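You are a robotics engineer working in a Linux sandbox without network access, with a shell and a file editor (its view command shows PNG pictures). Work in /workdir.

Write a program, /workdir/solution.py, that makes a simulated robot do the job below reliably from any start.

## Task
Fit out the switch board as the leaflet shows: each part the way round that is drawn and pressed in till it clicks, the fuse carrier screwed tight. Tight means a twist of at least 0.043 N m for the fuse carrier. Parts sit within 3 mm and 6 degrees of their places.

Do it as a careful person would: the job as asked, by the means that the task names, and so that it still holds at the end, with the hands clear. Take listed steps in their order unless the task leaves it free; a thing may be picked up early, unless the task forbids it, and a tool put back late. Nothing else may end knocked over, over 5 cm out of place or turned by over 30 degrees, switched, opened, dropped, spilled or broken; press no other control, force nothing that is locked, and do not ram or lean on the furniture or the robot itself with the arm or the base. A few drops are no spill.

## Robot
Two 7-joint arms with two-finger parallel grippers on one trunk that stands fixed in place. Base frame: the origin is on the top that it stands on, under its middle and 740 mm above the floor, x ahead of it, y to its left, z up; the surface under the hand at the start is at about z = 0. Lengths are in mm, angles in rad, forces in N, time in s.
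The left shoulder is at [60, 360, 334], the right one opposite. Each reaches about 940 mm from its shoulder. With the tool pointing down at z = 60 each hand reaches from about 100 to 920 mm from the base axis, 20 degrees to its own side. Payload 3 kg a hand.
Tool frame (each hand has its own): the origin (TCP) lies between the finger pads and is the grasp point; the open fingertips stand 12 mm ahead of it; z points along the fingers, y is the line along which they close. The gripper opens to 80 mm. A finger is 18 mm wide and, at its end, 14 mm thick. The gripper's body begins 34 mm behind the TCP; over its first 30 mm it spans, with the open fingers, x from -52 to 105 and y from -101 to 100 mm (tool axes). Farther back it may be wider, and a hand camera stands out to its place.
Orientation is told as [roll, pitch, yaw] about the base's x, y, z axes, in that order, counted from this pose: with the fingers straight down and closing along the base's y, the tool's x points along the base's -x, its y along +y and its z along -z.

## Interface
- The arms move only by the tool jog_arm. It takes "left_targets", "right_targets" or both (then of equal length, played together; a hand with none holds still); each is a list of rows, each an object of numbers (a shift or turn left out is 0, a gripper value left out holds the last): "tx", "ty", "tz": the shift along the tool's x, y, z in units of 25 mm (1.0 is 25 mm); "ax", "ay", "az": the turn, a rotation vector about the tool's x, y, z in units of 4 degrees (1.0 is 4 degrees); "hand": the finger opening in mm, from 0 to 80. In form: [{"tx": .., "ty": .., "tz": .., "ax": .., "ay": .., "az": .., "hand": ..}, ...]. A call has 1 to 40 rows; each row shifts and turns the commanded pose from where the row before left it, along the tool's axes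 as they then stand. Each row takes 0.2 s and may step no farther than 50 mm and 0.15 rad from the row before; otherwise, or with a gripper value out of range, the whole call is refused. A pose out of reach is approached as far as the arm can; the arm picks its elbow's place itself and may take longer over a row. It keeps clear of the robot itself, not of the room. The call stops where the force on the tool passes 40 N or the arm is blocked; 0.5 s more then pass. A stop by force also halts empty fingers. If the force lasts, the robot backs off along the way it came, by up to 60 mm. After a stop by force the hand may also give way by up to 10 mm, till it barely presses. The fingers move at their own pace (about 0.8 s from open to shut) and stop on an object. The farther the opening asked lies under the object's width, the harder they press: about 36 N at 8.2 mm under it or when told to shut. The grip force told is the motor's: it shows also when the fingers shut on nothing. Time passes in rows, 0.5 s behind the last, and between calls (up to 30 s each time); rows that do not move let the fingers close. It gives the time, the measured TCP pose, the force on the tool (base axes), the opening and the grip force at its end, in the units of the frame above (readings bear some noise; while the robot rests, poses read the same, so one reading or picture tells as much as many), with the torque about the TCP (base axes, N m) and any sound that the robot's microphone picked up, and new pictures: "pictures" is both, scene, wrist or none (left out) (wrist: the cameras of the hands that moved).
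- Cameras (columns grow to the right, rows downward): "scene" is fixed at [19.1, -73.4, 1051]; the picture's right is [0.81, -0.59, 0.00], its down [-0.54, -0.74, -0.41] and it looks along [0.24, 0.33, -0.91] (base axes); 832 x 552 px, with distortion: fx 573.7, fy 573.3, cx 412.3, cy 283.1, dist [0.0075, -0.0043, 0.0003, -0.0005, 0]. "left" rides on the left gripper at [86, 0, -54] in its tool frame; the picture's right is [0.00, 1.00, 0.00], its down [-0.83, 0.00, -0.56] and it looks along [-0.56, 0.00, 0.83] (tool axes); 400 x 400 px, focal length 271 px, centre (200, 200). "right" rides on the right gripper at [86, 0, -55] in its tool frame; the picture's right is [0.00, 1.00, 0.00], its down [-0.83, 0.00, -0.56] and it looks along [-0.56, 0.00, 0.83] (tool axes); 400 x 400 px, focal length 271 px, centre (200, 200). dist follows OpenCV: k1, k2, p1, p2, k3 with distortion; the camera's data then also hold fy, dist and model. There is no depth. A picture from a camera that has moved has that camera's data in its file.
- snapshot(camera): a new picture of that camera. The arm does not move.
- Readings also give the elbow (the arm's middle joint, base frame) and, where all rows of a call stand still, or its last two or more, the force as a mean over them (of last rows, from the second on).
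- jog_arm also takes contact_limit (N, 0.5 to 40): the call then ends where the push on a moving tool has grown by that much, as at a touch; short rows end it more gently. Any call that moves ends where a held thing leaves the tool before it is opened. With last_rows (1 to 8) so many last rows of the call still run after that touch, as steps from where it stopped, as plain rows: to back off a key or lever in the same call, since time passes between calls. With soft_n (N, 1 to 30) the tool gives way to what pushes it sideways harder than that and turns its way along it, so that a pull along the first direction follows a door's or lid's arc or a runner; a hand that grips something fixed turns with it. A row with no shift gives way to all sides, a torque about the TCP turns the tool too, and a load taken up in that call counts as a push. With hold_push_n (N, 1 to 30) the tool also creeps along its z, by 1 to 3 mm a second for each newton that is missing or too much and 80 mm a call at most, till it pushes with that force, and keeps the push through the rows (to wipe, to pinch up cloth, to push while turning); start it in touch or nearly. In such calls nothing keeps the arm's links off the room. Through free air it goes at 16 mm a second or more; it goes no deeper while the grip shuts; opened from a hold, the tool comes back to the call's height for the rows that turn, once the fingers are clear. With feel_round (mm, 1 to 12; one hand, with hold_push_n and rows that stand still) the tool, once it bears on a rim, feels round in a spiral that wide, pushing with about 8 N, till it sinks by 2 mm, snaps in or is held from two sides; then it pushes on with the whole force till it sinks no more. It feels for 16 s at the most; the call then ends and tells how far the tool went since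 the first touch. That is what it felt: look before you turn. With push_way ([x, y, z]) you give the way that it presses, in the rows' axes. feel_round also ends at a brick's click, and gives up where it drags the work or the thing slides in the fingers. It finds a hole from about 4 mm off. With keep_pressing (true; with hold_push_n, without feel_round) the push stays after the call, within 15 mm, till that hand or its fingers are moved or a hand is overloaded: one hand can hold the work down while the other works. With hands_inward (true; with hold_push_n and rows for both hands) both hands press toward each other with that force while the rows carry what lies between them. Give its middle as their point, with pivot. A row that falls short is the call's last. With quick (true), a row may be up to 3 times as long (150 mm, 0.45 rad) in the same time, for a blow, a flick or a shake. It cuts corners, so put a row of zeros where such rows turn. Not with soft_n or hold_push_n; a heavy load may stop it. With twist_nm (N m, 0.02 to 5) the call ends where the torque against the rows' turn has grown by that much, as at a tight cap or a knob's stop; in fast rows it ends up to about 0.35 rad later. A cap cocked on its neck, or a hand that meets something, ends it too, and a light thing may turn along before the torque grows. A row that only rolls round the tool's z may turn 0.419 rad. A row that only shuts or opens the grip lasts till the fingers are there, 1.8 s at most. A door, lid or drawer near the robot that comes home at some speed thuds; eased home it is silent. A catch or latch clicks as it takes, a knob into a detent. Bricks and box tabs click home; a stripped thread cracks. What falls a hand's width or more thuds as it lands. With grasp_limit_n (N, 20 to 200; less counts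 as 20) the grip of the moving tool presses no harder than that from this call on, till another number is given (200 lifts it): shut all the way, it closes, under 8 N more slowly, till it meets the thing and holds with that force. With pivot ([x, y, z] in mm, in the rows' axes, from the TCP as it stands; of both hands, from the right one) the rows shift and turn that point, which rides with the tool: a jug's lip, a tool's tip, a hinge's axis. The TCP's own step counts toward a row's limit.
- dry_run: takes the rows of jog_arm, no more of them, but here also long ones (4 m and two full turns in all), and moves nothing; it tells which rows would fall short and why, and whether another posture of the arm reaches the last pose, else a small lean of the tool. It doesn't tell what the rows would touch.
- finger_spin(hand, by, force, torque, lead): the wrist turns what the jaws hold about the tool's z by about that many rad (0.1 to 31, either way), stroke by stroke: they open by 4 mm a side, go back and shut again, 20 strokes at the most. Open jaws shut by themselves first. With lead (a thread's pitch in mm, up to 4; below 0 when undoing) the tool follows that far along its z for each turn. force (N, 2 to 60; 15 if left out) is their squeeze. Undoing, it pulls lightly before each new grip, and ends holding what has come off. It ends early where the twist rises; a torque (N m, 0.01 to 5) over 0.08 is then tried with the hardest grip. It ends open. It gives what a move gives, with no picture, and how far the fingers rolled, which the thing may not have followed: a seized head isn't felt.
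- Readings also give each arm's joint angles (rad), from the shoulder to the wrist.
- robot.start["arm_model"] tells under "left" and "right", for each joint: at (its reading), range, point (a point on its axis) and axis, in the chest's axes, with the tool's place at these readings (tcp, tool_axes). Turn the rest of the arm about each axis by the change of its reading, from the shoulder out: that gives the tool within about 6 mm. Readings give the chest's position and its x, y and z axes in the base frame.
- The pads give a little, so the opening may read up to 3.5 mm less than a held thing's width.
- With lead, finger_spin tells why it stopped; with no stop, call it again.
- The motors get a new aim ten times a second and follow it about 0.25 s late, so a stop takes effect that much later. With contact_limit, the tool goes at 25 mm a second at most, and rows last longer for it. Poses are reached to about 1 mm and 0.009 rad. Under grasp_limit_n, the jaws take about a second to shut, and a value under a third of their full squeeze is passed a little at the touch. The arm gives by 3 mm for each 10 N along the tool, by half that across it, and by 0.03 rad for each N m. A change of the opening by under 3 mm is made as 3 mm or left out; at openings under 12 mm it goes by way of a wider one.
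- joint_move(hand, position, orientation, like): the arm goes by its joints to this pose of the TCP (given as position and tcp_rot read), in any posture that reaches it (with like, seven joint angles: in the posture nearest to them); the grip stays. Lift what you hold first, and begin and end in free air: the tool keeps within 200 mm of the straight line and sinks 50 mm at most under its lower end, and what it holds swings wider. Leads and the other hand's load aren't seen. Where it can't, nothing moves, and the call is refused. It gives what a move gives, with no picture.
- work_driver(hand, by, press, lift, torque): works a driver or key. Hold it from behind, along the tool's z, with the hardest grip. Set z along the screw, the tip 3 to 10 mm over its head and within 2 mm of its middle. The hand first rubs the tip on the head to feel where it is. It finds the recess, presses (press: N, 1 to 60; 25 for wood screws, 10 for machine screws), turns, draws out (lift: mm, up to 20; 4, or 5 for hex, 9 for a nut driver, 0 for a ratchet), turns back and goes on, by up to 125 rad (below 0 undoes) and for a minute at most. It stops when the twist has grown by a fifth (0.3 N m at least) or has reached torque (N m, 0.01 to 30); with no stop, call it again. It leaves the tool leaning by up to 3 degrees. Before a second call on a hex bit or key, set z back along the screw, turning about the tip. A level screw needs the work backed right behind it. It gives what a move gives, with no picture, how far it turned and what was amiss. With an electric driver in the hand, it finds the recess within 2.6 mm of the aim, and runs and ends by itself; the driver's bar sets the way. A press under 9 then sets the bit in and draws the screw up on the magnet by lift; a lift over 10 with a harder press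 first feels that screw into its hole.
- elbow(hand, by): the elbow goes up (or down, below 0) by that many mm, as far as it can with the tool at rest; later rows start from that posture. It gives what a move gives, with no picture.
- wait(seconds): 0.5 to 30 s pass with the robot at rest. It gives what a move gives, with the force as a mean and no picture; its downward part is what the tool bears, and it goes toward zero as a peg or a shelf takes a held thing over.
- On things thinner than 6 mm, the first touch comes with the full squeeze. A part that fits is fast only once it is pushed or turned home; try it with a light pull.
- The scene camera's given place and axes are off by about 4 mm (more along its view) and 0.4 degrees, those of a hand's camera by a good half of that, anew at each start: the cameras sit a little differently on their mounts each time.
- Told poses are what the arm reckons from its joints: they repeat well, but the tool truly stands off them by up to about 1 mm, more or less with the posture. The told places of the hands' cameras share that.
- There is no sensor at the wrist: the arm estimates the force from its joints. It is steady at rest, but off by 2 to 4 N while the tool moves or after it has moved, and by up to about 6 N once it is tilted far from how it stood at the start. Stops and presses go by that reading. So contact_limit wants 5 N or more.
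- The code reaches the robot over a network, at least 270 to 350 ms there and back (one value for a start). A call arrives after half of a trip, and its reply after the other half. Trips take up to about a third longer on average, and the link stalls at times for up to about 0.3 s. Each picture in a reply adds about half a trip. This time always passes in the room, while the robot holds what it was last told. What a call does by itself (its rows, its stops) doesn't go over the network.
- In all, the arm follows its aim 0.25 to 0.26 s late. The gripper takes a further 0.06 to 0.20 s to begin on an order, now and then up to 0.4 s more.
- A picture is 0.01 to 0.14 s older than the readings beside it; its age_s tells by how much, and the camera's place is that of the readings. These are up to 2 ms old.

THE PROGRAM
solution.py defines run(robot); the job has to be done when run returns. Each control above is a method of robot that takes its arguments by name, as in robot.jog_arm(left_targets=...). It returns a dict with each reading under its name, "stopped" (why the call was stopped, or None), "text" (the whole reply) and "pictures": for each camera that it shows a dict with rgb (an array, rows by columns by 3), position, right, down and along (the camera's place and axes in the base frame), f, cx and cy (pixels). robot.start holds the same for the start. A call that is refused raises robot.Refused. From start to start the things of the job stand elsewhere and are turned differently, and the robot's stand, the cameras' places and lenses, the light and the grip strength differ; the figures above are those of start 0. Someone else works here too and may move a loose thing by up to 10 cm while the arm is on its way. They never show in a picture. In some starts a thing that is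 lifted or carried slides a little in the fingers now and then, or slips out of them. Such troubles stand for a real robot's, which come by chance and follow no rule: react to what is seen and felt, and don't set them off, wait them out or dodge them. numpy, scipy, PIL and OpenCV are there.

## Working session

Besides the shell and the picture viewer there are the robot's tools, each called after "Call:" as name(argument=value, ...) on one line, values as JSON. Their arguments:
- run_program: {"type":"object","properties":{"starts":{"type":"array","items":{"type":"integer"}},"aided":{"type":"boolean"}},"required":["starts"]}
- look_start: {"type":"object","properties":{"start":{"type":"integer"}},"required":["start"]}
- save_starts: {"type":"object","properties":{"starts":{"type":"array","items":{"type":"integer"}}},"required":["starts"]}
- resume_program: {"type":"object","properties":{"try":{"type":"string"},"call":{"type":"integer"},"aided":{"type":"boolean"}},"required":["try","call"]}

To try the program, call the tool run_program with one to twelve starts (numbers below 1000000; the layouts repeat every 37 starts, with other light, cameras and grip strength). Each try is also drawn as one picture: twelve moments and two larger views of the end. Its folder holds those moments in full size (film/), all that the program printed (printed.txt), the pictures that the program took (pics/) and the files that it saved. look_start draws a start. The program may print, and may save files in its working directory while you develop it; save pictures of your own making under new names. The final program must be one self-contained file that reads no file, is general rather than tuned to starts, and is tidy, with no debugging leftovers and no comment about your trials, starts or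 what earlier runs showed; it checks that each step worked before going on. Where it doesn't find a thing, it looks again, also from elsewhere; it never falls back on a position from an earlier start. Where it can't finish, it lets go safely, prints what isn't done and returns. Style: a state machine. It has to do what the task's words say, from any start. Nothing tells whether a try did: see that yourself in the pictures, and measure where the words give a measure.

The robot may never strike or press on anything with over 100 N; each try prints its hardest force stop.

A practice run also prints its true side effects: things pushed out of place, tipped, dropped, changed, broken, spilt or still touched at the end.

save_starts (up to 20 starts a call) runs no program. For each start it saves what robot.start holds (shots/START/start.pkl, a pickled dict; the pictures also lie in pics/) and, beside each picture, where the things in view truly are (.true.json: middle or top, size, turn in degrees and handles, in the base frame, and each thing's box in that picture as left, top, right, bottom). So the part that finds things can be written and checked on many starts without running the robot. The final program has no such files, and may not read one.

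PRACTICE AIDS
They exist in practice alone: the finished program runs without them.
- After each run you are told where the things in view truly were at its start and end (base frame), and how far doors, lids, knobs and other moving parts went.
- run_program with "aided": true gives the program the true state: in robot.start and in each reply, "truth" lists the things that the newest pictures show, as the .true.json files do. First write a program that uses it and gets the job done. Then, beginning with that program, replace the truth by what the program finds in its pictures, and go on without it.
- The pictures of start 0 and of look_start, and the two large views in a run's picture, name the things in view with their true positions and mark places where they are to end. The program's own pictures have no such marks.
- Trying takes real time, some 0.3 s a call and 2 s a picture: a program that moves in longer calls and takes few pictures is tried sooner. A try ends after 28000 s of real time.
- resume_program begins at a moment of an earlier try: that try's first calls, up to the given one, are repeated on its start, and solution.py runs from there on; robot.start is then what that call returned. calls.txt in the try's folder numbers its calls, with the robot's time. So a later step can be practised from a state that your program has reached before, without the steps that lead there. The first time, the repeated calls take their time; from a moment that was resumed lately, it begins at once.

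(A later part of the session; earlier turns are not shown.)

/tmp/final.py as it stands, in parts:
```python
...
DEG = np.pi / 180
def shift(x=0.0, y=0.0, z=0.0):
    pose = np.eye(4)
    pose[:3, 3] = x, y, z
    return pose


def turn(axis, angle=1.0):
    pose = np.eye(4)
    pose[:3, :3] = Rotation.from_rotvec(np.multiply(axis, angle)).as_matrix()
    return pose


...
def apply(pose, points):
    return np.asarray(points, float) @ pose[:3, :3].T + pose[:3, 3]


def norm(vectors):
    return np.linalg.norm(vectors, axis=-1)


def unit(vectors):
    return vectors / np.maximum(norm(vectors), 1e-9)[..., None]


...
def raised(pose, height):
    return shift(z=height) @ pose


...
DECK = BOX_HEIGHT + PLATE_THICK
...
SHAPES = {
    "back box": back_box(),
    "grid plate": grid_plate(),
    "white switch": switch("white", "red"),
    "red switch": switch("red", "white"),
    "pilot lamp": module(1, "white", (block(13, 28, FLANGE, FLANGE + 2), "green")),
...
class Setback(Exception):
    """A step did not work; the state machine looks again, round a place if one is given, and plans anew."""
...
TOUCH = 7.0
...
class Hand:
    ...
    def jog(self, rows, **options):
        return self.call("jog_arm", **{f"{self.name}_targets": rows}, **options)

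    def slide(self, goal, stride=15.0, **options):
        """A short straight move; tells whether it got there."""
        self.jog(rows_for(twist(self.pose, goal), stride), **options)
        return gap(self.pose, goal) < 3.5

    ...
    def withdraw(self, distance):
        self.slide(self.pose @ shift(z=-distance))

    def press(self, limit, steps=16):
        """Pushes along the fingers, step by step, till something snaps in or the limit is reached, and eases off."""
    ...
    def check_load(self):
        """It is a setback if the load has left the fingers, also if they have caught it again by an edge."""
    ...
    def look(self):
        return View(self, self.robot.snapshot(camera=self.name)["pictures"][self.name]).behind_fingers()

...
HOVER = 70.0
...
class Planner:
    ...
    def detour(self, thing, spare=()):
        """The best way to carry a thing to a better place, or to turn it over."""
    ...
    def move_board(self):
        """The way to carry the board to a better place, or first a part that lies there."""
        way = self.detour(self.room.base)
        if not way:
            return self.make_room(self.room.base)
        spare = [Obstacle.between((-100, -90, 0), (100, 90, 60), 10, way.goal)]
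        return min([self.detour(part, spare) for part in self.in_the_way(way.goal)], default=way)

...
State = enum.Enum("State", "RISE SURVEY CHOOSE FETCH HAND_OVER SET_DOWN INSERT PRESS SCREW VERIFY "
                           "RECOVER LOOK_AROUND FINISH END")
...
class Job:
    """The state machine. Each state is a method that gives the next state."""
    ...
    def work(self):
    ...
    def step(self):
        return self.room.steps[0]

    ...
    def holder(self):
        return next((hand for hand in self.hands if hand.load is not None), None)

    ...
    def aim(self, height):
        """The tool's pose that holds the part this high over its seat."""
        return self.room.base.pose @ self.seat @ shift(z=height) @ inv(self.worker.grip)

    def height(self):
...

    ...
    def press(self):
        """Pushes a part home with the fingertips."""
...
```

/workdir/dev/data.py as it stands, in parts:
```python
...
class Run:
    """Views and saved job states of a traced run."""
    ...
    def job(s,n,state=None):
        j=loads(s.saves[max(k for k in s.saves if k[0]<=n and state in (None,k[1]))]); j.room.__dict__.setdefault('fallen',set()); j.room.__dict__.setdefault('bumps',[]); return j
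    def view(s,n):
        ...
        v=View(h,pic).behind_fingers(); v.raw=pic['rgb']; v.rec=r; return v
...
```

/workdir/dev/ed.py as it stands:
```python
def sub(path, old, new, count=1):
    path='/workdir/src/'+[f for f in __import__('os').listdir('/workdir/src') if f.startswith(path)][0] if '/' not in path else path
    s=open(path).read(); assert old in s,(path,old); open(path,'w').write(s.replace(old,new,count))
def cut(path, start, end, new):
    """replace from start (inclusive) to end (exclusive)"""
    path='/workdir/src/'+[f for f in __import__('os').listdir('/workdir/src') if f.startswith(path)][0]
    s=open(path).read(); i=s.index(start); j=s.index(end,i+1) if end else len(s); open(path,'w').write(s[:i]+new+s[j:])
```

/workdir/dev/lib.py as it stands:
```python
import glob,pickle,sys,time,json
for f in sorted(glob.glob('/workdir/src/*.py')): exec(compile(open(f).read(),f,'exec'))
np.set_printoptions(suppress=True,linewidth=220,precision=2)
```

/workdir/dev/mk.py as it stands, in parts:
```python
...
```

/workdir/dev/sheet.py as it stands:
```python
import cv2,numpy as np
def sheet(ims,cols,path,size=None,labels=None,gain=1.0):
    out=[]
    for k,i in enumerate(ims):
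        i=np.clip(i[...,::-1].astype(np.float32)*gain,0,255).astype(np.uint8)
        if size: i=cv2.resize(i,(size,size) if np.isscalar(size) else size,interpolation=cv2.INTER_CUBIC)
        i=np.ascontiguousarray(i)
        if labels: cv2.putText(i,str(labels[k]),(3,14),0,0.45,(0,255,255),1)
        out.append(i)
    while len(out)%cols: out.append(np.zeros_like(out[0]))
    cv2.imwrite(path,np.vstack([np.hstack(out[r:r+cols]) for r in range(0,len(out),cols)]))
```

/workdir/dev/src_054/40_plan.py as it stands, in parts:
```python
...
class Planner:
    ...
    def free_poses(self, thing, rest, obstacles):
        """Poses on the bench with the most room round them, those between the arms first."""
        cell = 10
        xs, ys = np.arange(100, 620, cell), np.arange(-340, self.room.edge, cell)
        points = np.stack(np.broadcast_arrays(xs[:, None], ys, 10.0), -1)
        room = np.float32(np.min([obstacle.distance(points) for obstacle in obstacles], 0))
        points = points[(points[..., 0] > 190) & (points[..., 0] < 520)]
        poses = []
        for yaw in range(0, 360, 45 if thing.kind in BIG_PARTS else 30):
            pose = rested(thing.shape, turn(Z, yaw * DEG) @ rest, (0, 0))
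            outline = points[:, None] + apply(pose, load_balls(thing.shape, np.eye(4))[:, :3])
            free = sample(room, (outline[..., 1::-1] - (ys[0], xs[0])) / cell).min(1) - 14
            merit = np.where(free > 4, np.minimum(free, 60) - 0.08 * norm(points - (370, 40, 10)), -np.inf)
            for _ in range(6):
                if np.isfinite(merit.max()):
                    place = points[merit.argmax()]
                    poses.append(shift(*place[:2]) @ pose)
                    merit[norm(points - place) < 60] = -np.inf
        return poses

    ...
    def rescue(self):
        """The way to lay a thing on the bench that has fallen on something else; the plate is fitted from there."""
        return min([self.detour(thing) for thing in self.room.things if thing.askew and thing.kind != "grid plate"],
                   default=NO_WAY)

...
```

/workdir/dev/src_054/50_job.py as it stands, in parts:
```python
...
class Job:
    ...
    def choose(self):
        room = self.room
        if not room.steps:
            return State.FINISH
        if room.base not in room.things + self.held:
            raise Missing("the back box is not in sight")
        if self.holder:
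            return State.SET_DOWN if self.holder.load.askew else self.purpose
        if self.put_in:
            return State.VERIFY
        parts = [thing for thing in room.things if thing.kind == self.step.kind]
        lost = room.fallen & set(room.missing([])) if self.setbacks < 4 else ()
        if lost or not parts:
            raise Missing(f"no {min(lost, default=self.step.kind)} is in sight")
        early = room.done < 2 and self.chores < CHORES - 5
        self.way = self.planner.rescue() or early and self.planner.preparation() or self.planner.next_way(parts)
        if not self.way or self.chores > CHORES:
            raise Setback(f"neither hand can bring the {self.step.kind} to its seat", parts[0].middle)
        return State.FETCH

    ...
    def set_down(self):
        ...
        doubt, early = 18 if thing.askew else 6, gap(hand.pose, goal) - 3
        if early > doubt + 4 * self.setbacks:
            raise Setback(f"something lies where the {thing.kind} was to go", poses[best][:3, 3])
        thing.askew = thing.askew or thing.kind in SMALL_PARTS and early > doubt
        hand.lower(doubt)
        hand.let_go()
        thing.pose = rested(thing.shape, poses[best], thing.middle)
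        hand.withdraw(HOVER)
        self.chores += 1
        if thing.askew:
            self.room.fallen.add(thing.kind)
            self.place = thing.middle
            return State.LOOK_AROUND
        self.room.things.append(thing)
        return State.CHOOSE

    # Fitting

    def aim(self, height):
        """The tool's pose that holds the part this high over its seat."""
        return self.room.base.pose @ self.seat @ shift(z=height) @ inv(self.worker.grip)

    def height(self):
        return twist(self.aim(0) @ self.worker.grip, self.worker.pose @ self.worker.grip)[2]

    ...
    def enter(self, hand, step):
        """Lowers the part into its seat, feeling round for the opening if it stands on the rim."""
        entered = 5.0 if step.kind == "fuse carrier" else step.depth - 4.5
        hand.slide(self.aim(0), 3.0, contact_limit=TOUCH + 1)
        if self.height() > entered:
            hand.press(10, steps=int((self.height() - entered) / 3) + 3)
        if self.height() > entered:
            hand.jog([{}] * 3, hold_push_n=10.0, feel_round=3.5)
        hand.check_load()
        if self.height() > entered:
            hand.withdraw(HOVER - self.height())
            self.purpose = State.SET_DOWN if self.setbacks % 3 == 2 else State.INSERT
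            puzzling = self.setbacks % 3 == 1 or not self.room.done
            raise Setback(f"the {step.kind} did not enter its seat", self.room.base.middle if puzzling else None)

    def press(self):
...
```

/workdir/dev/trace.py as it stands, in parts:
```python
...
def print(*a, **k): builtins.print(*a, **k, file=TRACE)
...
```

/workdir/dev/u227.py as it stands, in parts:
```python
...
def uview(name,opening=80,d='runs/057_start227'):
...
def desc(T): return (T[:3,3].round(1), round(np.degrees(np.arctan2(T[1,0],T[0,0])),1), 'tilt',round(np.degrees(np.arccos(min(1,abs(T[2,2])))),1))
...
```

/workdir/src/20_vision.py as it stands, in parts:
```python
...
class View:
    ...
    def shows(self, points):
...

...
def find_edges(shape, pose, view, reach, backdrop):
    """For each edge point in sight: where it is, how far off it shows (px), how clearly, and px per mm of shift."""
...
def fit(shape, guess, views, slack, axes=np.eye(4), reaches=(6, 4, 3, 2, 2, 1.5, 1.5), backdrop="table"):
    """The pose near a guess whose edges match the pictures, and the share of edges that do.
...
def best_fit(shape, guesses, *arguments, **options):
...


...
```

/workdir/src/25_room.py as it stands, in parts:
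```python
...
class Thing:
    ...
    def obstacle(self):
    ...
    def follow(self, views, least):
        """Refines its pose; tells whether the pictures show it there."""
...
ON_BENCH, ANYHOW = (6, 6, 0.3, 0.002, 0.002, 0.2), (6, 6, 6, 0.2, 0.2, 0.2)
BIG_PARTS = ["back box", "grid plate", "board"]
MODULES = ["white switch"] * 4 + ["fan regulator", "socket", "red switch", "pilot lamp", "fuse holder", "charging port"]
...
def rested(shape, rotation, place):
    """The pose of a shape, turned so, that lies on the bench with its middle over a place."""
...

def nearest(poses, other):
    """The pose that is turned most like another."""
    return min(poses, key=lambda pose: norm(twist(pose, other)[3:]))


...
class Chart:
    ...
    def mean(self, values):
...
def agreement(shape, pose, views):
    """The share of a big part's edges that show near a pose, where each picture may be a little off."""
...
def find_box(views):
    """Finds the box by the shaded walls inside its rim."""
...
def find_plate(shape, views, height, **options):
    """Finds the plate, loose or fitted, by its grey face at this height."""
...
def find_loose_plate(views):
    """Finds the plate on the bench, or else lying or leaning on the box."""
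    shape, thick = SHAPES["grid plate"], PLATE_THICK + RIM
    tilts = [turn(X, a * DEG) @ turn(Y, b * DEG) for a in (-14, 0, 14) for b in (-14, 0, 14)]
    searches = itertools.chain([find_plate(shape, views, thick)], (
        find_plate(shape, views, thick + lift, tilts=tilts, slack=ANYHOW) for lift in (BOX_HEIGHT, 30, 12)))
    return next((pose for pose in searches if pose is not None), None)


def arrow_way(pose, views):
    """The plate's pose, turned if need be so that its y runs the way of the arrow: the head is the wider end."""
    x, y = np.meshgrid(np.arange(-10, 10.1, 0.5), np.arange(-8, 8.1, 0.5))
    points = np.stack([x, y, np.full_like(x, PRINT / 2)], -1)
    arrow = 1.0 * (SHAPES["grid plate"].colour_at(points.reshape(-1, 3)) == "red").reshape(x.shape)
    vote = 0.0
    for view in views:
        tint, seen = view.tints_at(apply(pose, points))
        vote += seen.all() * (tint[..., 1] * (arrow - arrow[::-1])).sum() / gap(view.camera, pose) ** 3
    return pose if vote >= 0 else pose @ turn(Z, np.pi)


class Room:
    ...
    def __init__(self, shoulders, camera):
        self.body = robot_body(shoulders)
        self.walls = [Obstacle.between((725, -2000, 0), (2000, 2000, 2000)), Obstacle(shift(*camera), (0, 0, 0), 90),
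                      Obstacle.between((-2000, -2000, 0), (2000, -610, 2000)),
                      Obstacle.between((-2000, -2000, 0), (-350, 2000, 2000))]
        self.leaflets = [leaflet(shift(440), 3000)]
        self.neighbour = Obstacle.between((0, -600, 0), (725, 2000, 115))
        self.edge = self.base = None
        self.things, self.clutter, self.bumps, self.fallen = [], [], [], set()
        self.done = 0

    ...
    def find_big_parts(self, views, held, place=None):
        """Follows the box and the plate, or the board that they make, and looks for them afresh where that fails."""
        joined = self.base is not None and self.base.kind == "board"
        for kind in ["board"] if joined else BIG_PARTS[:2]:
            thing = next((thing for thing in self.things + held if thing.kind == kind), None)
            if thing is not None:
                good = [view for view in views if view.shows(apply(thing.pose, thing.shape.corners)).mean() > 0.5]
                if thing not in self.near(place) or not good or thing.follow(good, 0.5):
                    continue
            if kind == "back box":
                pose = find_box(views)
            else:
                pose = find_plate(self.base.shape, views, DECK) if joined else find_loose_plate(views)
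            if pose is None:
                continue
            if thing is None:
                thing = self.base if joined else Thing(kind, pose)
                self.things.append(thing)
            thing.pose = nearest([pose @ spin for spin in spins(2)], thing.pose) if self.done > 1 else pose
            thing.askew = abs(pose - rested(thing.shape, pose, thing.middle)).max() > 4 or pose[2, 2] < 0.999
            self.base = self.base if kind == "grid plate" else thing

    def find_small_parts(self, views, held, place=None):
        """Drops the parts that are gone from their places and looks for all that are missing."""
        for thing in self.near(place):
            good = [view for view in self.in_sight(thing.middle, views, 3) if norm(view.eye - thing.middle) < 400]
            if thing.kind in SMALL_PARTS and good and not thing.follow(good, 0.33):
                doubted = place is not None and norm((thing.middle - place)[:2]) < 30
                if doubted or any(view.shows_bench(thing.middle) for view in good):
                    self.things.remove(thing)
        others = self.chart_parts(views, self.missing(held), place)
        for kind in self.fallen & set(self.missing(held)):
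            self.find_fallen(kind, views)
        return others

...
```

```bash
cd /workdir && cat > /tmp/t.py <<'EOF'
__name__='x'
exec(open('dev/u227.py').read())
import time
sh=SHAPES['back box']
for grp in ['134_right 136_right 138_right','161_right 163_right 166_right','201_right 203_right 205_right','226_right 228_right 230_right','250_right 252_right 255_right','279_right 281_right 283_right','301_right 303_right 305_right','319_right 321_right 323_right','354_right 356_right 358_right']:
    vs=[uview(n) for n in grp.split()]; t0=time.time()
    G=shift(350,50)@turn(Z,135*DEG)
    tilts=[turn(X,a*DEG)@turn(Y,b*DEG) for a in (-6,0,6) for b in (-6,0,6)]
    out=[]
    for lift in (0,):
        res=[fit(sh,raised(rested(sh,G@t,G[:3,3]),lift),vs,ANYHOW,reaches=(14,12,10,8,6,4,3,2,1.5,1.5)) for t in tilts]
        T,s=max(res,key=lambda r:r[1]); out.append((np.array([r[1] for r in res]),desc(T),round(agreement(sh,T,vs),2)))
    print(grp[:3],*out,'%.0fs'%(time.time()-t0),flush=True)
EOF
python3 /tmp/t.py | sed 's/np.float64//g; s/array//g'
```

```text
134 (([0.71, 0.71, 0.71, 0.71, 0.71, 0.71, 0.71, 0.71, 0.71]), (([348. ,  45.9,   9.1]), (138.0), 'tilt', (4.8)), (0.76)) 1s
161 (([0.74, 0.74, 0.74, 0.74, 0.74, 0.74, 0.74, 0.74, 0.74]), (([348.9,  46.2,   8.1]), (137.2), 'tilt', (4.4)), (0.85)) 1s
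201 (([0.7, 0.7, 0.7, 0.7, 0.7, 0.7, 0.7, 0.7, 0.7]), (([354.3,  46.4,   7.5]), (138.9), 'tilt', (4.1)), (0.8)) 1s
226 (([0.22, 0.44, 0.45, 0.47, 0.44, 0.44, 0.72, 0.44, 0.45]), (([352.9,  48.9,   7.9]), (138.5), 'tilt', (4.0)), (0.76)) 1s
250 (([0.76, 0.76, 0.76, 0.76, 0.76, 0.76, 0.76, 0.76, 0.76]), (([352. ,  51.3,   7.7]), (136.9), 'tilt', (4.0)), (0.81)) 1s
279 (([0.23, 0.48, 0.47, 0.51, 0.49, 0.49, 0.73, 0.5 , 0.5 ]), (([352. ,  51.2,   7.7]), (136.8), 'tilt', (3.9)), (0.76)) 2s
301 (([0.73, 0.49, 0.5 , 0.73, 0.5 , 0.73, 0.73, 0.73, 0.73]), (([352. ,  51.4,   7.7]), (136.8), 'tilt', (3.8)), (0.8)) 1s
319 (([0.76, 0.76, 0.76, 0.76, 0.76, 0.76, 0.76, 0.76, 0.76]), (([352.3,  51.2,   7.7]), (136.8), 'tilt', (3.9)), (0.8)) 1s
354 (([0.66, 0.66, 0.66, 0.65, 0.66, 0.66, 0.66, 0.65, 0.66]), (([352.4,  50.7,   7.8]), (136.9), 'tilt', (3.8)), (0.78)) 1s
```

```bash
cd /workdir && for f in runs/0[345]*/trace.txt; do grep -A1 "FETCH" $f | grep "follow \(back box\|board\)" | sed 's/.*follow \([a-z ]*\) \(True\|False\) \[\([^]]*\)\].*/\1 \3/'; done | sort | awk '{printf "%s; ", $0}'; cat > /tmp/e.py <<'EOF'
exec(open('dev/ed.py').read())
sub('25','''def nearest(poses, other):''','''def leans(degrees):
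    return [turn(X, a * degrees * DEG) @ turn(Y, b * degrees * DEG) for a in (-1, 0, 1) for b in (-1, 0, 1)]


def nearest(poses, other):''')
sub('25','''    tilts = [turn(X, a * DEG) @ turn(Y, b * DEG) for a in (-14, 0, 14) for b in (-14, 0, 14)]
''','')
sub('25','thick + lift, tilts=tilts, slack','thick + lift, tilts=leans(14), slack')
sub('25','''def arrow_way(pose, views):''','''def find_propped(thing, views):
    """Finds the box or the board at its last place, standing on something."""
    guesses = [rested(thing.shape, thing.pose @ lean, thing.middle) for lean in leans(6)]
    pose, support = best_fit(thing.shape, guesses, views, ANYHOW, reaches=(14, 12, 10, 8, 6, 4, 3, 2, 1.5, 1.5))
    return pose if support > 0.58 else None


def arrow_way(pose, views):''')
sub('25','''            if pose is None:
                continue
            if thing is None:''','''            if pose is None and thing is not None and thing is self.base:
                pose = find_propped(thing, views)
            if pose is None:
                continue
            if thing is None:''')
sub('25','''            self.base = self.base if kind == "grid plate" else thing
''','''            if kind != "grid plate":
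                self.base = thing
                self.uneven += [thing.obstacle()] * bool(thing.askew)
''')
sub('25','''        self.things, self.clutter, self.bumps, self.fallen = [], [], [], set()''','''        self.things, self.clutter, self.uneven, self.bumps, self.fallen = [], [], [], [], set()''')
sub('40','''for obstacle in obstacles], 0))
        points = points''','''for obstacle in obstacles + self.room.uneven], 0))
        points = points''')
sub('40','''        return min([self.detour(thing) for thing in self.room.things if thing.askew''','''        if self.room.base.askew:
            return self.move_board()
        return min([self.detour(thing) for thing in self.room.things if thing.askew''')
sub('50','''State.SET_DOWN if self.holder.load.askew else''','''State.SET_DOWN if self.holder.load.askew or room.base.askew else''')
sub('50','''        self.room.things.append(thing)
        return State.CHOOSE''','''        self.room.things.append(thing)
        if thing is self.room.base and not thing.follow([hand.look()], 0.6):
            raise Setback(f"the {thing.kind} does not stand flat on the bench", thing.middle)
        return State.CHOOSE''')
cut('50','''        entered = 5.0 if step.kind''','''            hand.withdraw(HOVER - self.height())''','''        entered = 5.0 if step.kind == "fuse carrier" else step.depth - 4.5

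        def on_the_rim():
            return self.height() > entered and not hand.snapped

        hand.slide(self.aim(0), 3.0, contact_limit=TOUCH + 1)
        if on_the_rim():
            hand.press(10, steps=int((self.height() - entered) / 3) + 3)
        if on_the_rim():
            hand.jog([{}] * 3, hold_push_n=10.0, feel_round=3.5)
        hand.check_load()
        if on_the_rim():
''')
sub('/workdir/dev/data.py',"j.room.__dict__.setdefault('bumps',[]);","j.room.__dict__.setdefault('bumps',[]); j.room.__dict__.setdefault('uneven',[]);")
EOF
python3 /tmp/e.py; cat dev/hdrop.py; cat > dev/h12.py <<'EOF'
def HOOK(job, R):
    """forget three caps, as in 057_227, and aim the box at them"""
    survey = Job.survey
    def _survey(self):
        out = survey(self)
        if self.way is None:
            self.room.clutter = [c for c in self.room.clutter if not any(norm(c.pose[:2, 3] - p) < 12 for p in [(302, 7), (356, 6), (358, -48)])]
        return out
    Job.survey = _survey
    job.work()
EOF
python3 dev/mk.py stop=CHOOSE,2 hook=dev/h12.py
```

```text
back box 0.03; back box 0.43; back box 0.47; back box 0.5; back box 0.5; back box 0.5; back box 0.53; back box 0.53; back box 0.53; back box 0.53; back box 0.54; back box 0.54; back box 0.55; back box 0.56; back box 0.56; back box 0.56; back box 0.57; back box 0.57; back box 0.57; back box 0.57; back box 0.58; back box 0.58; back box 0.58; back box 0.58; back box 0.59; back box 0.59; back box 0.59; back box 0.59; back box 0.59; back box 0.6; back box 0.6; back box 0.6; back box 0.6; back box 0.61; back box 0.61; back box 0.62; back box 0.62; back box 0.66; back box 0.66; back box 0.67; back box 0.72; back box 0.73; back box 0.73; back box 0.73; back box 0.74; back box 0.76; back box 0.77; back box 0.77; back box 0.78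; back box 0.78; back box 0.78; back box 0.78; back box 0.81; back box 0.82; back box 0.82; back box 0.82; back box 0.83; back box 0.83; back box 0.84; back box 0.84; back box 0.84; back box 0.85; back box 0.85; back box 0.85; back box 0.85; back box 0.85; back box 0.86; back box 0.86; back box 0.87; back box 0.87; back box 0.87; back box 0.88; back box 0.89; back box 0.9; back box 0.91; back box 0.91; board 0.81; board 0.82; board 0.83; board 0.87; def HOOK(job,R):
    """fault injection: lets go of the load now and then"""
    global PATIENCE
    PATIENCE=8
    rng=np.random.default_rng(int(abs(R.start['pictures']['scene']['position'][0])*1000))
    swing,fetch=Hand.swing,Job.fetch; count=[0]
    def drop(h):
        count[0]+=1
        print('INJECT #%d'%R.n,h.load.kind,'at',h.pose[:3,3].round(),R.state)
        h.jog([{'hand':min(h.opening+14,80.)}]); h.jog([{},{}]); h.jog([{'hand':0.}]); h.check_load()
    def _swing(h,joints,pose=None,halvings=2):
        if h.load is not None and halvings==2 and job.setbacks<2 and h.partner.load is None and rng.random()<P_LEG*(1+2*(R.state=='INSERT')):
            swing(h,h.joints+(joints-h.joints)*rng.uniform(0.3,1),None,2); drop(h)
        return swing(h,joints,pose,halvings)
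    def _fetch(self):
        out=fetch(self)
        if self.holder and job.setbacks<2 and rng.random()<P_LIFT: drop(self.holder)
        return out
    Hand.swing,Job.fetch=_swing,_fetch
    job.work()
P_LEG,P_LIFT=0.09,0.08
```

```bash
cd /workdir && cat > /tmp/e.py <<'EOF'
exec(open('dev/ed.py').read())
cut('50','''        self.chores += 1
        if thing.askew:''','''    # Fitting''','''        self.chores, self.place = self.chores + 1, thing.middle
        if thing.askew:
            self.room.fallen.add(thing.kind)
        else:
            self.room.things.append(thing)
        return State.LOOK_AROUND if thing.askew or thing is self.room.base else State.CHOOSE

''')
EOF
python3 /tmp/e.py; python3 dev/mk.py stop=CHOOSE,2 hook=dev/h12.py; diff -r dev/src_054 src | grep -c '^[<>]'
```

```text
67
```

Call:
run_program(starts=[227,153,190], aided=true)

```text
start 227: the program ran to its end; ended at 675 s after 251 calls; force stops 0; side effects: none; picture: runs/059_start227/film.png
truly, at the start (base frame, mm): wooden back box middle [357.0, 441.0, 25.0], turned -87.0 degrees; grid plate middle [403.0, 686.0, 8.0], turned -72.0 degrees; white switch middle [458.0, 255.0, 11.0], turned -94.0 degrees; white switch middle [203.0, 209.0, 11.0], turned -50.0 degrees; white switch middle [299.0, 109.0, 11.0], turned -15.0 degrees; fan regulator middle [422.0, 152.0, 22.0], turned 76.0 degrees; socket module middle [571.0, 83.0, 16.0], turned 173.0 degrees; red switch middle [198.0, 297.0, 11.0], turned -93.0 degrees; pilot lamp middle [324.0, 299.0, 11.0], turned -27.0 degrees; fuse holder middle [490.0, 163.0, 11.0], turned -173.0 degrees; charging port middle [206.0, 363.0, 11.0], turned 69.0 degrees; fuse carrier middle [185.0, 584.0, 8.0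], turned -34.0 degrees; regulator knob middle [204.0, 463.0, 8.0], turned 143.0 degrees; fuse stand middle [263.0, 685.0, 12.0], turned -90.0 degrees; leaflet middle [638.0, 449.0, 133.0], turned -94.0 degrees; key chart middle [587.0, -210.0, 133.0], turned -90.0 degrees
truly, at the end (base frame, mm): wooden back box middle [409.0, 289.0, 25.0], turned 0.0 degrees; grid plate middle [409.0, 289.0, 50.0], turned 180.0 degrees; white switch middle [152.0, 77.0, 11.0], turned 128.0 degrees; white switch middle [468.0, 252.0, 54.0], turned 180.0 degrees; white switch middle [203.0, 209.0, 11.0], turned -50.0 degrees; white switch middle [270.0, 241.0, 11.0], turned 18.0 degrees; fan regulator middle [422.0, 152.0, 22.0], turned 76.0 degrees; socket module middle [511.0, 82.0, 16.0], turned 142.0 degrees; red switch middle [198.0, 297.0, 11.0], turned -93.0 degrees; pilot lamp middle [280.0, 170.0, 11.0], turned -56.0 degrees; fuse holder middle [490.0, 163.0, 11.0], turned -173.0 degrees; charging port middle [428.0, -117.0, 11.0], turned -142.0 degrees; fuse carrier middle [185.0, 584.0, 8.0], turned -34.0 degrees; regulator knob middle [204.0, 463.0, 8.0], turned 143.0 degrees; leaflet middle [638.0, 449.0, 133.0], turned -94.0 degrees; key cap middle [356.0, 4.0, 7.0], turned -113.0 degrees
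END #251 674s fitted 2 cpu 198

start 153: the program ran to its end; ended at 695 s after 256 calls; force stops 0; side effects: none; picture: runs/059_start153/film.png
truly, at the start (base frame, mm): wooden back box middle [357.0, 441.0, 25.0], turned -87.0 degrees; grid plate middle [403.0, 686.0, 8.0], turned -72.0 degrees; white switch middle [152.0, 77.0, 11.0], turned 128.0 degrees; white switch middle [458.0, 255.0, 11.0], turned -94.0 degrees; white switch middle [203.0, 209.0, 11.0], turned -50.0 degrees; white switch middle [299.0, 109.0, 11.0], turned -15.0 degrees; fan regulator middle [422.0, 152.0, 22.0], turned 76.0 degrees; socket module middle [571.0, 83.0, 16.0], turned 173.0 degrees; red switch middle [198.0, 297.0, 11.0], turned -93.0 degrees; pilot lamp middle [324.0, 299.0, 11.0], turned -27.0 degrees; fuse holder middle [490.0, 163.0, 11.0], turned -173.0 degrees; fuse carrier middle [185.0, 584.0, 8.0], turned -34.0 degrees; key chart middle [587.0, -210.0, 133.0], turned -90.0 degrees; fuse stand middle [263.0, 685.0, 12.0], turned -90.0 degrees; key cap middle [356.0, 5.0, 7.0], turned -113.0 degrees; key cap middle [360.0, -50.0, 7.0], turned 166.0 degrees
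truly, at the end (base frame, mm): wooden back box middle [419.0, 290.0, 25.0], turned -1.0 degrees; grid plate middle [419.0, 290.0, 50.0], turned 179.0 degrees; white switch middle [152.0, 77.0, 11.0], turned 128.0 degrees; white switch middle [478.0, 252.0, 55.0], turned -180.0 degrees; white switch middle [203.0, 209.0, 11.0], turned -50.0 degrees; white switch middle [279.0, 241.0, 11.0], turned -46.0 degrees; fan regulator middle [422.0, 152.0, 22.0], turned 76.0 degrees; socket module middle [300.0, 161.0, 16.0], turned 172.0 degrees; red switch middle [198.0, 297.0, 11.0], turned -93.0 degrees; pilot lamp middle [230.0, 121.0, 11.0], turned -177.0 degrees; fuse holder middle [490.0, 163.0, 11.0], turned -173.0 degrees; charging port middle [429.0, -128.0, 11.0], turned -142.0 degrees; fuse carrier middle [185.0, 584.0, 8.0], turned -34.0 degrees; regulator knob middle [204.0, 463.0, 8.0], turned 143.0 degrees; leaflet middle [638.0, 449.0, 133.0], turned -94.0 degrees; key cap middle [356.0, 4.0, 7.0], turned -113.0 degrees
END #256 694s fitted 2 cpu 193

start 190: the program ran to its end; ended at 943 s after 358 calls; force stops 0; side effects: none; picture: runs/059_start190/film.png
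truly, at the start (base frame, mm): wooden back box middle [357.0, 441.0, 25.0], turned -87.0 degrees; grid plate middle [403.0, 686.0, 8.0], turned -72.0 degrees; white switch middle [152.0, 77.0, 11.0], turned 128.0 degrees; white switch middle [458.0, 255.0, 11.0], turned -94.0 degrees; white switch middle [203.0, 209.0, 11.0], turned -50.0 degrees; white switch middle [299.0, 109.0, 11.0], turned -15.0 degrees; fan regulator middle [422.0, 152.0, 22.0], turned 76.0 degrees; socket module middle [571.0, 83.0, 16.0], turned 173.0 degrees; red switch middle [199.0, 297.0, 11.0], turned -93.0 degrees; pilot lamp middle [324.0, 299.0, 11.0], turned -27.0 degrees; fuse holder middle [490.0, 163.0, 11.0], turned -173.0 degrees; charging port middle [206.0, 363.0, 11.0], turned 68.0 degrees; fuse carrier middle [185.0, 584.0, 8.0], turned -34.0 degrees; regulator knob middle [204.0, 463.0, 8.0], turned 143.0 degrees; leaflet middle [638.0, 448.0, 133.0], turned -94.0 degrees; key chart middle [587.0, -210.0, 133.0], turned -90.0 degrees
truly, at the end (base frame, mm): wooden back box middle [419.0, 269.0, 25.0], turned 179.0 degrees; grid plate middle [419.0, 269.0, 50.0], turned 179.0 degrees; white switch middle [152.0, 77.0, 11.0], turned 128.0 degrees; white switch middle [203.0, 209.0, 11.0], turned -50.0 degrees; white switch middle [477.0, 231.0, 54.0], turned 179.0 degrees; fan regulator middle [422.0, 152.0, 22.0], turned 76.0 degrees; socket module middle [439.0, 495.0, 16.0], turned 28.0 degrees; red switch middle [199.0, 297.0, 11.0], turned -93.0 degrees; pilot lamp middle [510.0, 100.0, 11.0], turned -117.0 degrees; fuse holder middle [441.0, -160.0, 11.0], turned -173.0 degrees; charging port middle [232.0, 132.0, 11.0], turned 158.0 degrees; fuse carrier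 middle [185.0, 584.0, 8.0], turned -34.0 degrees; regulator knob middle [204.0, 463.0, 8.0], turned 143.0 degrees; leaflet middle [638.0, 448.0, 133.0], turned -94.0 degrees; key cap middle [354.0, 2.0, 7.0], turned -113.0 degrees; key cap middle [303.0, 5.0, 7.0], turned 158.0 degrees
END #357 943s fitted 2 cpu 216
```

```bash
cd /workdir && cat src/*.py > solution.py; for s in 227 190; do echo == $s; grep -v "grip \[\|jog_arm\|follow [^b].* True\|FETCH grid\|SET_DOWN grid" runs/059_start$s/trace.txt | sed 's/^   things.*\(back box [^;]*\).*/   things \1/' | cut -c1-170; done
```

```text
== 227
#0 0s RISE grid plate
#2 3s SURVEY grid plate
   things back box 356,442
   way 3.2 white switch [299. 109.  11.] right SET_DOWN tilt 0 w 40.0 cpu 21.6
   #33 follow white switch False [0.   0.96 0.   0.  ] [0. 0. 0.] 0.0 []
FETCH: the white switch is not where it was
#33 104s RECOVER grid plate
#33 104s LOOK_AROUND grid plate
   #41 follow white switch False [0.02 0.97 0.02 0.02] [0. 0. 0.] 0.0 []
   things back box 356,442
   way 3.0 white switch [354. 104.  11.] right SET_DOWN tilt 0 w 48.0 cpu 19.4
   way 1.3 back box [356. 443.  25.] right SET_DOWN tilt 0 w 12.0 cpu 20.8
   #58 follow back box True [0.72] [ 0.11 -0.95  0.22] 0.0 [('wooden back box', [0.5, -0.6, -0.2], -87.0, 0)]
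   #60 follow back box True [0.76] [ 0.19 -0.02 -0.12] 0.0 [('wooden back box', [0.3, -0.6, -0.1], -87.0, 0)]
#69 223s LOOK_AROUND grid plate
   #79 follow back box False [0.29] [0. 0. 0.] 0.0 [('wooden back box', [0.9, -0.0, 9.0], -45.0, 6)]
   things back box 360,40 ASKEW z34 clutter 18
   way 1.6 pilot lamp [324. 301.  11.] right SET_DOWN tilt 0 w 48.0 cpu 9.7
   way 2.0 white switch [458. 256.  11.] left SET_DOWN tilt 8 w 40.0 cpu 11.2
   way 2.6 back box [360.  40.  34.] right SET_DOWN tilt 6 w 12.0 cpu 11.3
   #113 follow back box True [0.74] [ 0.8  -0.02 -1.06] 0.2 [('wooden back box', [-0.0, -0.4, 0.6], -45.0, 6)]
   #115 follow back box True [0.76] [-0.06 -0.16  0.16] 0.1 [('wooden back box', [0.0, -0.2, 0.4], -45.0, 6)]
#123 377s LOOK_AROUND grid plate
   things back box 389,300 clutter 18
   way 3.1 back box [389. 300.  25.] right SET_DOWN tilt 0 w 12.0 cpu 8.4
   #132 follow back box True [0.72] [-0.2  -0.08  0.  ] 0.0 [('wooden back box', [0.9, -0.1, -0.1], 45.0, 0)]
   #134 follow back box True [0.74] [ 0.41  0.04 -0.07] 0.0 [('wooden back box', [0.5, -0.2, -0.1], 45.0, 0)]
#142 433s LOOK_AROUND grid plate
   things back box 409,289 clutter 18
   way 4.5 socket [571.  83.  16.] right SET_DOWN tilt 24 w 48.0 cpu 6.2
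   way 4.0 charging port [205. 365.  11.] right SET_DOWN tilt 43 w 36.0 cpu 6.6
   way 1.9 grid plate [403. 686.   8.] left INSERT tilt 0 w 33.6 cpu 7.2
#192 560s INSERT grid plate
   #196 follow back box True [0.84] [-0.1   0.22 -0.29] 0.2 [('wooden back box', [-0.2, -0.9, 0.3], 0.0, 0)]
   entered [-0.14  0.31  1.52  0.   -0.   -0.01]
   pressed [ 0.05  0.01  0.12  0.   -0.   -0.  ] snap
#206 585s VERIFY grid plate
   #207 follow board True [0.85] [ 0.12 -0.19 -0.13] 0.4 [('wooden back box', [-0.4, -0.6, -3.9], 0.0, 0), ('grid plate', [-0.4, -0.6, 21.1], 180.0, 0)]
   seen 0.93 [ 0.01  0.01 -0.01 -0.    0.   -0.  ] True
   way 0.5 white switch [454. 510.  11.] left HAND_OVER tilt 0 w 40.0 cpu 5.0
#207 585s FETCH white switch
   way 0.3 white switch [461. 512.  11.] left HAND_OVER tilt 0 w 40.0 cpu 5.2
#213 602s FETCH white switch
#220 618s HAND_OVER white switch
   fits [ 0.74  0.73  0.74  0.75 -0.9   0.08  0.17]
#233 643s INSERT white switch
   #238 follow board True [0.83] [-0.52 -0.6   0.08] 0.3 [('wooden back box', [0.1, -0.0, -4.0], 0.0, 0), ('grid plate', [0.1, -0.0, 21.0], 180.0, 0)]
   #240 follow board True [0.79] [0.09 0.15 0.08] 0.1 [('wooden back box', [-0.1, -0.2, -4.1], 0.0, 0), ('grid plate', [-0.1, -0.2, 20.9], 180.0, 0)]
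   entered [ 0.32  0.21  7.44 -0.   -0.    0.  ]
   pressed [ 0.37 -0.05  0.33 -0.01 -0.    0.  ] snap
#250 674s VERIFY white switch
   #251 follow board True [0.76] [-0.19 -0.22 -0.08] 0.1 [('wooden back box', [0.1, 0.1, -4.0], 0.0, 0), ('grid plate', [0.1, 0.1, 21.0], 180.0, 0)]
   seen 0.77 [-0.18 -0.06  0.43 -0.   -0.    0.  ] True
END #251 674s fitted 2 cpu 198
== 190
#0 0s RISE grid plate
#2 3s SURVEY grid plate
   things back box 357,441
   way 1.7 white switch [298. 108.  11.] right SET_DOWN tilt 0 w 48.0 cpu 26.9
   way 1.4 back box [357. 441.  24.] right SET_DOWN tilt 0 w 12.0 cpu 15.5
   #48 follow back box True [0.51] [-0.03  0.05  0.68] 0.1 [('wooden back box', [0.0, -0.3, -0.0], -87.0, 0)]
   #50 follow back box True [0.54] [-0.05 -0.09  0.2 ] 0.0 [('wooden back box', [0.1, -0.2, -0.2], -87.0, 0)]
SET_DOWN: something lies where the back box was to go
#56 176s RECOVER grid plate
#57 178s LOOK_AROUND grid plate
   things grid plate 403,685; fan regulator 421,151; socket 569,81; fuse stand 263,685; fuse holder 488,161; pilot lamp 323,298; white switch 203,209; white switch 457,25
#74 239s LOOK_AROUND grid plate
   #84 follow back box False [0.21] [0. 0. 0.] 0.0 [('wooden back box', [-0.2, -1.3, 9.0], -45.0, 6)]
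   #84 follow white switch False [0.41 0.29 0.4  0.4 ] [0. 0. 0.] 0.0 [('white switch', [1.4, 0.3, 0.3], 136.0, 86)]
   things back box 360,41 clutter 20
   way 5.6 socket [569.  81.  16.] left SET_DOWN tilt 8 w 64.0 cpu 7.9
   way 0.2 grid plate [403. 686.   7.] left INSERT tilt 0 w 33.6 cpu 7.9
#109 338s INSERT grid plate
   #112 follow back box False [0.37] [0. 0. 0.] 0.0 [('wooden back box', [-0.2, -1.3, 9.0], -45.0, 6)]
INSERT: the board is not where it was
#112 343s RECOVER grid plate
#112 343s LOOK_AROUND grid plate
   #120 follow back box False [0.21] [0. 0. 0.] 0.0 [('wooden back box', [-0.2, -1.3, 9.0], -45.0, 6)]
   things back box 360,41
#120 363s INSERT grid plate
INSERT: the left hand touched something on its way to the seat
#128 386s RECOVER grid plate
#129 387s LOOK_AROUND grid plate
   #137 follow back box False [0.21] [0. 0. 0.] 0.0 [('wooden back box', [-0.2, -1.3, 9.0], -45.0, 6)]
   things back box 359,39 ASKEW z33
   way 1.4 fuse holder [489. 162.  10.] left SET_DOWN tilt 0 w 48.0 cpu 11.1
   way 1.4 pilot lamp [324. 298.  10.] right SET_DOWN tilt 0 w 48.0 cpu 8.9
   way 2.8 back box [359.  40.  33.] right SET_DOWN tilt 6 w 12.0 cpu 9.7
   #181 follow back box True [0.89] [0.41 0.22 0.55] 0.4 [('wooden back box', [0.3, 0.1, 0.2], -45.0, 6)]
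   #183 follow back box True [0.85] [-0.11  0.14  0.06] 0.1 [('wooden back box', [0.5, -0.0, 0.1], -45.0, 6)]
#191 560s LOOK_AROUND grid plate
   things back box 329,299 clutter 20
   way 1.9 white switch [457. 254.  11.] left SET_DOWN tilt 8 w 40.0 cpu 12.7
   way 3.1 back box [330. 300.  24.] right SET_DOWN tilt 0 w 12.0 cpu 12.1
   #220 follow back box True [0.57] [0.66 0.4  0.86] 0.1 [('wooden back box', [-0.5, -0.1, -0.1], -90.0, 0)]
   #222 follow back box True [0.52] [ 0.22 -0.25  0.01] 0.1 [('wooden back box', [-0.7, 0.2, -0.1], -90.0, 0)]
#230 678s LOOK_AROUND grid plate
   things back box 419,269 clutter 20
   way 1.5 grid plate [420. 660.   8.] left INSERT tilt 0 w 33.6 cpu 0.2
   #239 POSTURE [-0.26  0.04 -0.08  2.61  0.19  0.67 -2.2 ] [0.044, 0.038, -0.382, 2.606, 0.215, 0.665, -2.215]
#247 717s INSERT grid plate
   #251 follow back box False [0.41] [0. 0. 0.] 0.0 [('wooden back box', [0.6, -0.0, 0.7], 179.0, 0)]
INSERT: the board is not where it was
#251 725s RECOVER grid plate
#251 725s LOOK_AROUND grid plate
   things back box 419,269 clutter 20
#262 754s INSERT grid plate
   entered [ 0.06  0.01  2.22 -0.   -0.   -0.  ]
   pressed [ 0.56 -0.2   0.93 -0.   -0.   -0.  ] snap
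#278 792s VERIFY grid plate
   #279 follow board True [0.77] [ 0.44 -0.    0.13] 0.1 [('wooden back box', [-0.2, -0.1, -4.2], 179.0, 0), ('grid plate', [-0.2, -0.1, 20.8], 179.0, 0)]
   seen 0.92 [-0.11  0.04  0.08 -0.   -0.   -0.  ] True
   way 5.9 charging port [206. 362.  11.] right SET_DOWN tilt 43 w 36.0 cpu 3.4
#279 792s FETCH white switch
#290 823s SET_DOWN white switch
   way 0.3 white switch [430. -71.  11.] left HAND_OVER tilt 0 w 40.0 cpu 4.6
#297 837s FETCH white switch
#308 865s HAND_OVER white switch
   fits [ 0.74  0.84  0.68  0.82 -0.91  0.07  0.2 ]
#321 888s INSERT white switch
   #325 follow board True [0.83] [ 0.02  0.48 -0.15] 0.1 [('wooden back box', [-0.2, -0.6, -4.0], 179.0, 0), ('grid plate', [-0.2, -0.6, 21.0], 179.0, 0)]
   #327 follow board True [0.79] [ 0.18 -0.25  0.26] 0.1 [('wooden back box', [-0.4, -0.3, -4.3], 179.0, 0), ('grid plate', [-0.4, -0.3, 20.7], 179.0, 0)]
   entered [ 0.17 -0.44 11.76 -0.    0.   -0.  ]
   pressed [ 0.14 -0.04  1.27 -0.   -0.   -0.  ] 
#347 928s VERIFY white switch
   #348 follow board True [0.76] [-0.11  0.25 -0.04] 0.0 [('wooden back box', [-0.3, -0.6, -4.2], 179.0, 0), ('grid plate', [-0.3, -0.6, 20.8], 179.0, 0)]
   seen 0.76 [-0.27 -0.07  1.51 -0.   -0.01  0.  ] False
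#348 928s PRESS white switch
   pressed again 81.5 snap
#356 943s VERIFY white switch
   #357 follow board True [0.8] [-0.1  -0.11 -0.3 ] 0.0 [('wooden back box', [-0.2, -0.5, -3.9], 179.0, 0), ('grid plate', [-0.2, -0.5, 21.1], 179.0, 0)]
   seen 0.73 [-0.51 -0.19  0.06 -0.   -0.01  0.  ] True
END #357 943s fitted 2 cpu 216
```

```bash
cd /workdir && grep -c "something lies where" runs/*/trace.txt runs/05[5-7]*/printed.txt runs/04[4]*/printed.txt | grep -v ":0"; grep -h "something lies where" runs/*/trace.txt runs/05[5-7]*/printed.txt | sort | uniq -c; cat > /tmp/e.py <<'EOF'
exec(open('dev/ed.py').read())
cut('25','''            if kind == "back box":
                pose = find_box(views)''','''            if pose is None:
                continue
            if thing is None:''','''            pose = find_loose_plate(views) if kind == "grid plate" else self.find_base(views, joined)
''')
sub('25','''    def find_small_parts(self''','''    def find_base(self, views, joined):
        """The pose of the box or the board: propped up at its last place, or else flat anywhere."""
        pose = find_propped(self.base, views) if self.base else None
        if pose is not None:
            return pose
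        return find_plate(self.base.shape, views, DECK) if joined else find_box(views)

    def find_small_parts(self''')
sub('25','return pose if support > 0.58 else None','return pose if support > 0.58 and pose[2, 2] < LEVEL else None')
sub('25','pose[2, 2] < 0.999','pose[2, 2] < LEVEL')
sub('25','BIG_PARTS = [','LEVEL = np.cos(2.5 * DEG)\nBIG_PARTS = [')
EOF
python3 /tmp/e.py; sed -n '/def find_big_parts/,/def find_small_parts/p' src/25_room.py
cat > dev/prop.py <<'EOF'
"""false alarms of find_propped: flat box/board, believed a bit off"""
exec(open('dev/data.py').read())
rng=np.random.default_rng(0); n=bad=0
for a in sys.argv[1:]:
  for d in sorted(glob.glob(f'runs/{a}*')):
    try: R=Run(d.split('/')[-1])
    except Exception: continue
    for k in sorted(k for k in R.saves if k[1]=='LOOK_AROUND')[:4]:
        nxt=min(q[0] for q in R.saves if q[0]>k[0]); vs=[R.view(m) for m in sorted(R.looks) if k[0]<m<=nxt]
        room=R.job(k[0],'LOOK_AROUND').room; b=room.base
        if b not in room.things or not any(v.shows(apply(b.pose,b.shape.corners)).mean()>.5 for v in vs): continue
        tr=[t.get('tilt') for v in vs for t in v.rec['truth'] or [] if t['name']=='wooden back box']; P=b.pose; out=[]
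        for off in (0,15,25,45):
            b.pose=shift(*off*unit(rng.normal(size=2)))@P@turn(Z,rng.normal(0,.1)*(off>0)); T=find_propped(b,vs); n+=1
            out.append(None if T is None else round(np.degrees(np.arccos(T[2,2])),1))
        if any(out) or any(tr): print(d,k,b.kind,len(vs),'true tilt',tr,out,flush=True)
print('tests',n)
EOF
(OMP_NUM_THREADS=1 timeout 560 python3 dev/prop.py 059 054 > /tmp/c1.txt 2>&1 & OMP_NUM_THREADS=1 timeout 560 python3 dev/prop.py 053 048 > /tmp/c2.txt 2>&1; wait); cat /tmp/c1.txt /tmp/c2.txt | sed 's/np.float64//g'
```

```text
runs/053_start168/trace.txt:15
runs/059_start153/trace.txt:1
runs/059_start190/trace.txt:1
runs/044_start31/printed.txt:1
      2 SET_DOWN: something lies where the back box was to go
     15 SET_DOWN: something lies where the white switch was to go
    def find_big_parts(self, views, held, place=None):
        """Follows the box and the plate, or the board that they make, and looks for them afresh where that fails."""
        joined = self.base is not None and self.base.kind == "board"
        for kind in ["board"] if joined else BIG_PARTS[:2]:
            thing = next((thing for thing in self.things + held if thing.kind == kind), None)
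            if thing is not None:
                good = [view for view in views if view.shows(apply(thing.pose, thing.shape.corners)).mean() > 0.5]
                if thing not in self.near(place) or not good or thing.follow(good, 0.5):
                    continue
            pose = find_loose_plate(views) if kind == "grid plate" else self.find_base(views, joined)
            if pose is None:
                continue
            if thing is None:
                thing = self.base if joined else Thing(kind, pose)
                self.things.append(thing)
            thing.pose = nearest([pose @ spin for spin in spins(2)], thing.pose) if self.done > 1 else pose
            thing.askew = abs(pose - rested(thing.shape, pose, thing.middle)).max() > 4 or pose[2, 2] < LEVEL
            if kind != "grid plate":
                self.base = thing
                self.uneven += [thing.obstacle()] * bool(thing.askew)

    def find_base(self, views, joined):
        """The pose of the box or the board: propped up at its last place, or else flat anywhere."""
        pose = find_propped(self.base, views) if self.base else None
        if pose is not None:
            return pose
        return find_plate(self.base.shape, views, DECK) if joined else find_box(views)

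    def find_small_parts(self, views, held, place=None):
runs/059_start153 (71, 'LOOK_AROUND') back box 3 true tilt [8, 8, 8] [(7.9), None, None, None]
runs/059_start190 (74, 'LOOK_AROUND') back box 3 true tilt [6, 6, 6] [None, None, None, None]
runs/059_start190 (112, 'LOOK_AROUND') back box 3 true tilt [6, 6, 6] [None, None, None, None]
runs/059_start190 (129, 'LOOK_AROUND') back box 3 true tilt [6, 6, 6] [(5.8), None, None, None]
runs/059_start227 (33, 'LOOK_AROUND') back box 3 true tilt [0, 0, 0] [(7.8), (2.8), (7.8), None]
runs/059_start227 (69, 'LOOK_AROUND') back box 3 true tilt [6, 6, 6] [(5.8), None, None, None]
runs/054_start178 (111, 'LOOK_AROUND') back box 3 true tilt [0, 0, 0] [None, None, None, (17.0)]
tests 72
tests 124
```

```bash
cd /workdir && cat > /tmp/t.py <<'EOF'
exec(open('dev/data.py').read())
rng=np.random.default_rng(0)
for name,ks in (('059_start153',[71]),('059_start190',[74,112,129]),('059_start227',[33,69]),('054_start178',[111])):
    R=Run(name)
    for k in ks:
        nxt=min(q[0] for q in R.saves if q[0]>k); vs=[R.view(m) for m in sorted(R.looks) if k<m<=nxt]
        b=R.job(k,'LOOK_AROUND').room.base; P=b.pose
        for off in ((0,) if k not in(111,) else (45,45,45,45)):
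            b.pose=shift(*off*unit(rng.normal(size=2)))@P
            res=[fit(b.shape,rested(b.shape,b.pose@l,b.middle),vs,ANYHOW,reaches=(14,12,10,8,6,4,3,2,1.5,1.5)) for l in leans(6)]
            T,s=max(res,key=lambda r:r[1])
            print(name,k,[v.hand.name for v in vs],np.array([v.shows(apply(T,b.shape.corners)).mean() for v in vs]),np.array([r[1] for r in res]),'tilt %.1f agr %.2f flat %.2f'%(np.degrees(np.arccos(T[2,2])),agreement(b.shape,T,vs),agreement(b.shape,P,vs)),'low %.1f'%apply(T,b.shape.corners)[:,2].min(),[len(find_edges(b.shape,T,v,2,'table')[0]) for v in vs])
EOF
python3 /tmp/t.py
```

```text
059_start153 71 ['right', 'left', 'right'] [0.99 0.75 0.92] [0.47 0.47 0.68 0.46 0.48 0.68 0.28 0.68 0.68] tilt 7.9 agr 0.79 flat 0.25 low -2.5 [345, 309, 322]
059_start190 74 ['right', 'left', 'right'] [0.94 0.75 0.89] [0.53 0.43 0.42 0.42 0.42 0.54 0.53 0.53 0.34] tilt 5.8 agr 0.65 flat 0.26 low -1.9 [343, 304, 283]
059_start190 112 ['right', 'right', 'right'] [0.78 0.83 0.88] [0.43 0.43 0.43 0.43 0.43 0.43 0.43 0.43 0.43] tilt 7.3 agr 0.50 flat 0.24 low -7.8 [389, 392, 277]
059_start190 129 ['right', 'right', 'right'] [0.78 0.86 1.  ] [0.28 0.7  0.7  0.7  0.7  0.7  0.7  0.7  0.7 ] tilt 5.8 agr 0.71 flat 0.27 low -2.3 [381, 318, 349]
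059_start227 33 ['right', 'right', 'right'] [0.   0.   0.71] [0.76 0.55 0.77 0.69 0.69 0.76 0.21 0.76 0.77] tilt 7.8 agr 0.75 flat 0.68 low -1.2 [0, 0, 186]
059_start227 69 ['right', 'left', 'right'] [1.   0.75 0.94] [0.72 0.72 0.72 0.72 0.72 0.72 0.72 0.72 0.72] tilt 5.8 agr 0.82 flat 0.31 low -1.1 [349, 264, 294]
054_start178 111 ['left', 'left', 'left'] [0.61 0.22 0.  ] [0.4  0.67 0.35 0.33 0.76 0.29 0.28 0.31 0.5 ] tilt 1.0 agr 0.79 flat 0.80 low -2.2 [161, 27, 0]
054_start178 111 ['left', 'left', 'left'] [0.58 0.22 0.  ] [0.5  0.3  0.5  0.33 0.73 0.39 0.25 0.31 0.52] tilt 0.9 agr 0.80 flat 0.80 low -2.9 [158, 26, 0]
054_start178 111 ['left', 'left', 'left'] [0.58 0.22 0.  ] [0.51 0.36 0.38 0.32 0.74 0.39 0.24 0.35 0.51] tilt 0.9 agr 0.81 flat 0.80 low -2.9 [158, 26, 0]
054_start178 111 ['left', 'left', 'left'] [0.62 0.22 0.  ] [0.6  0.71 0.59 0.72 0.57 0.6  0.66 0.52 0.38] tilt 1.7 agr 0.75 flat 0.80 low -1.2 [160, 29, 0]
```

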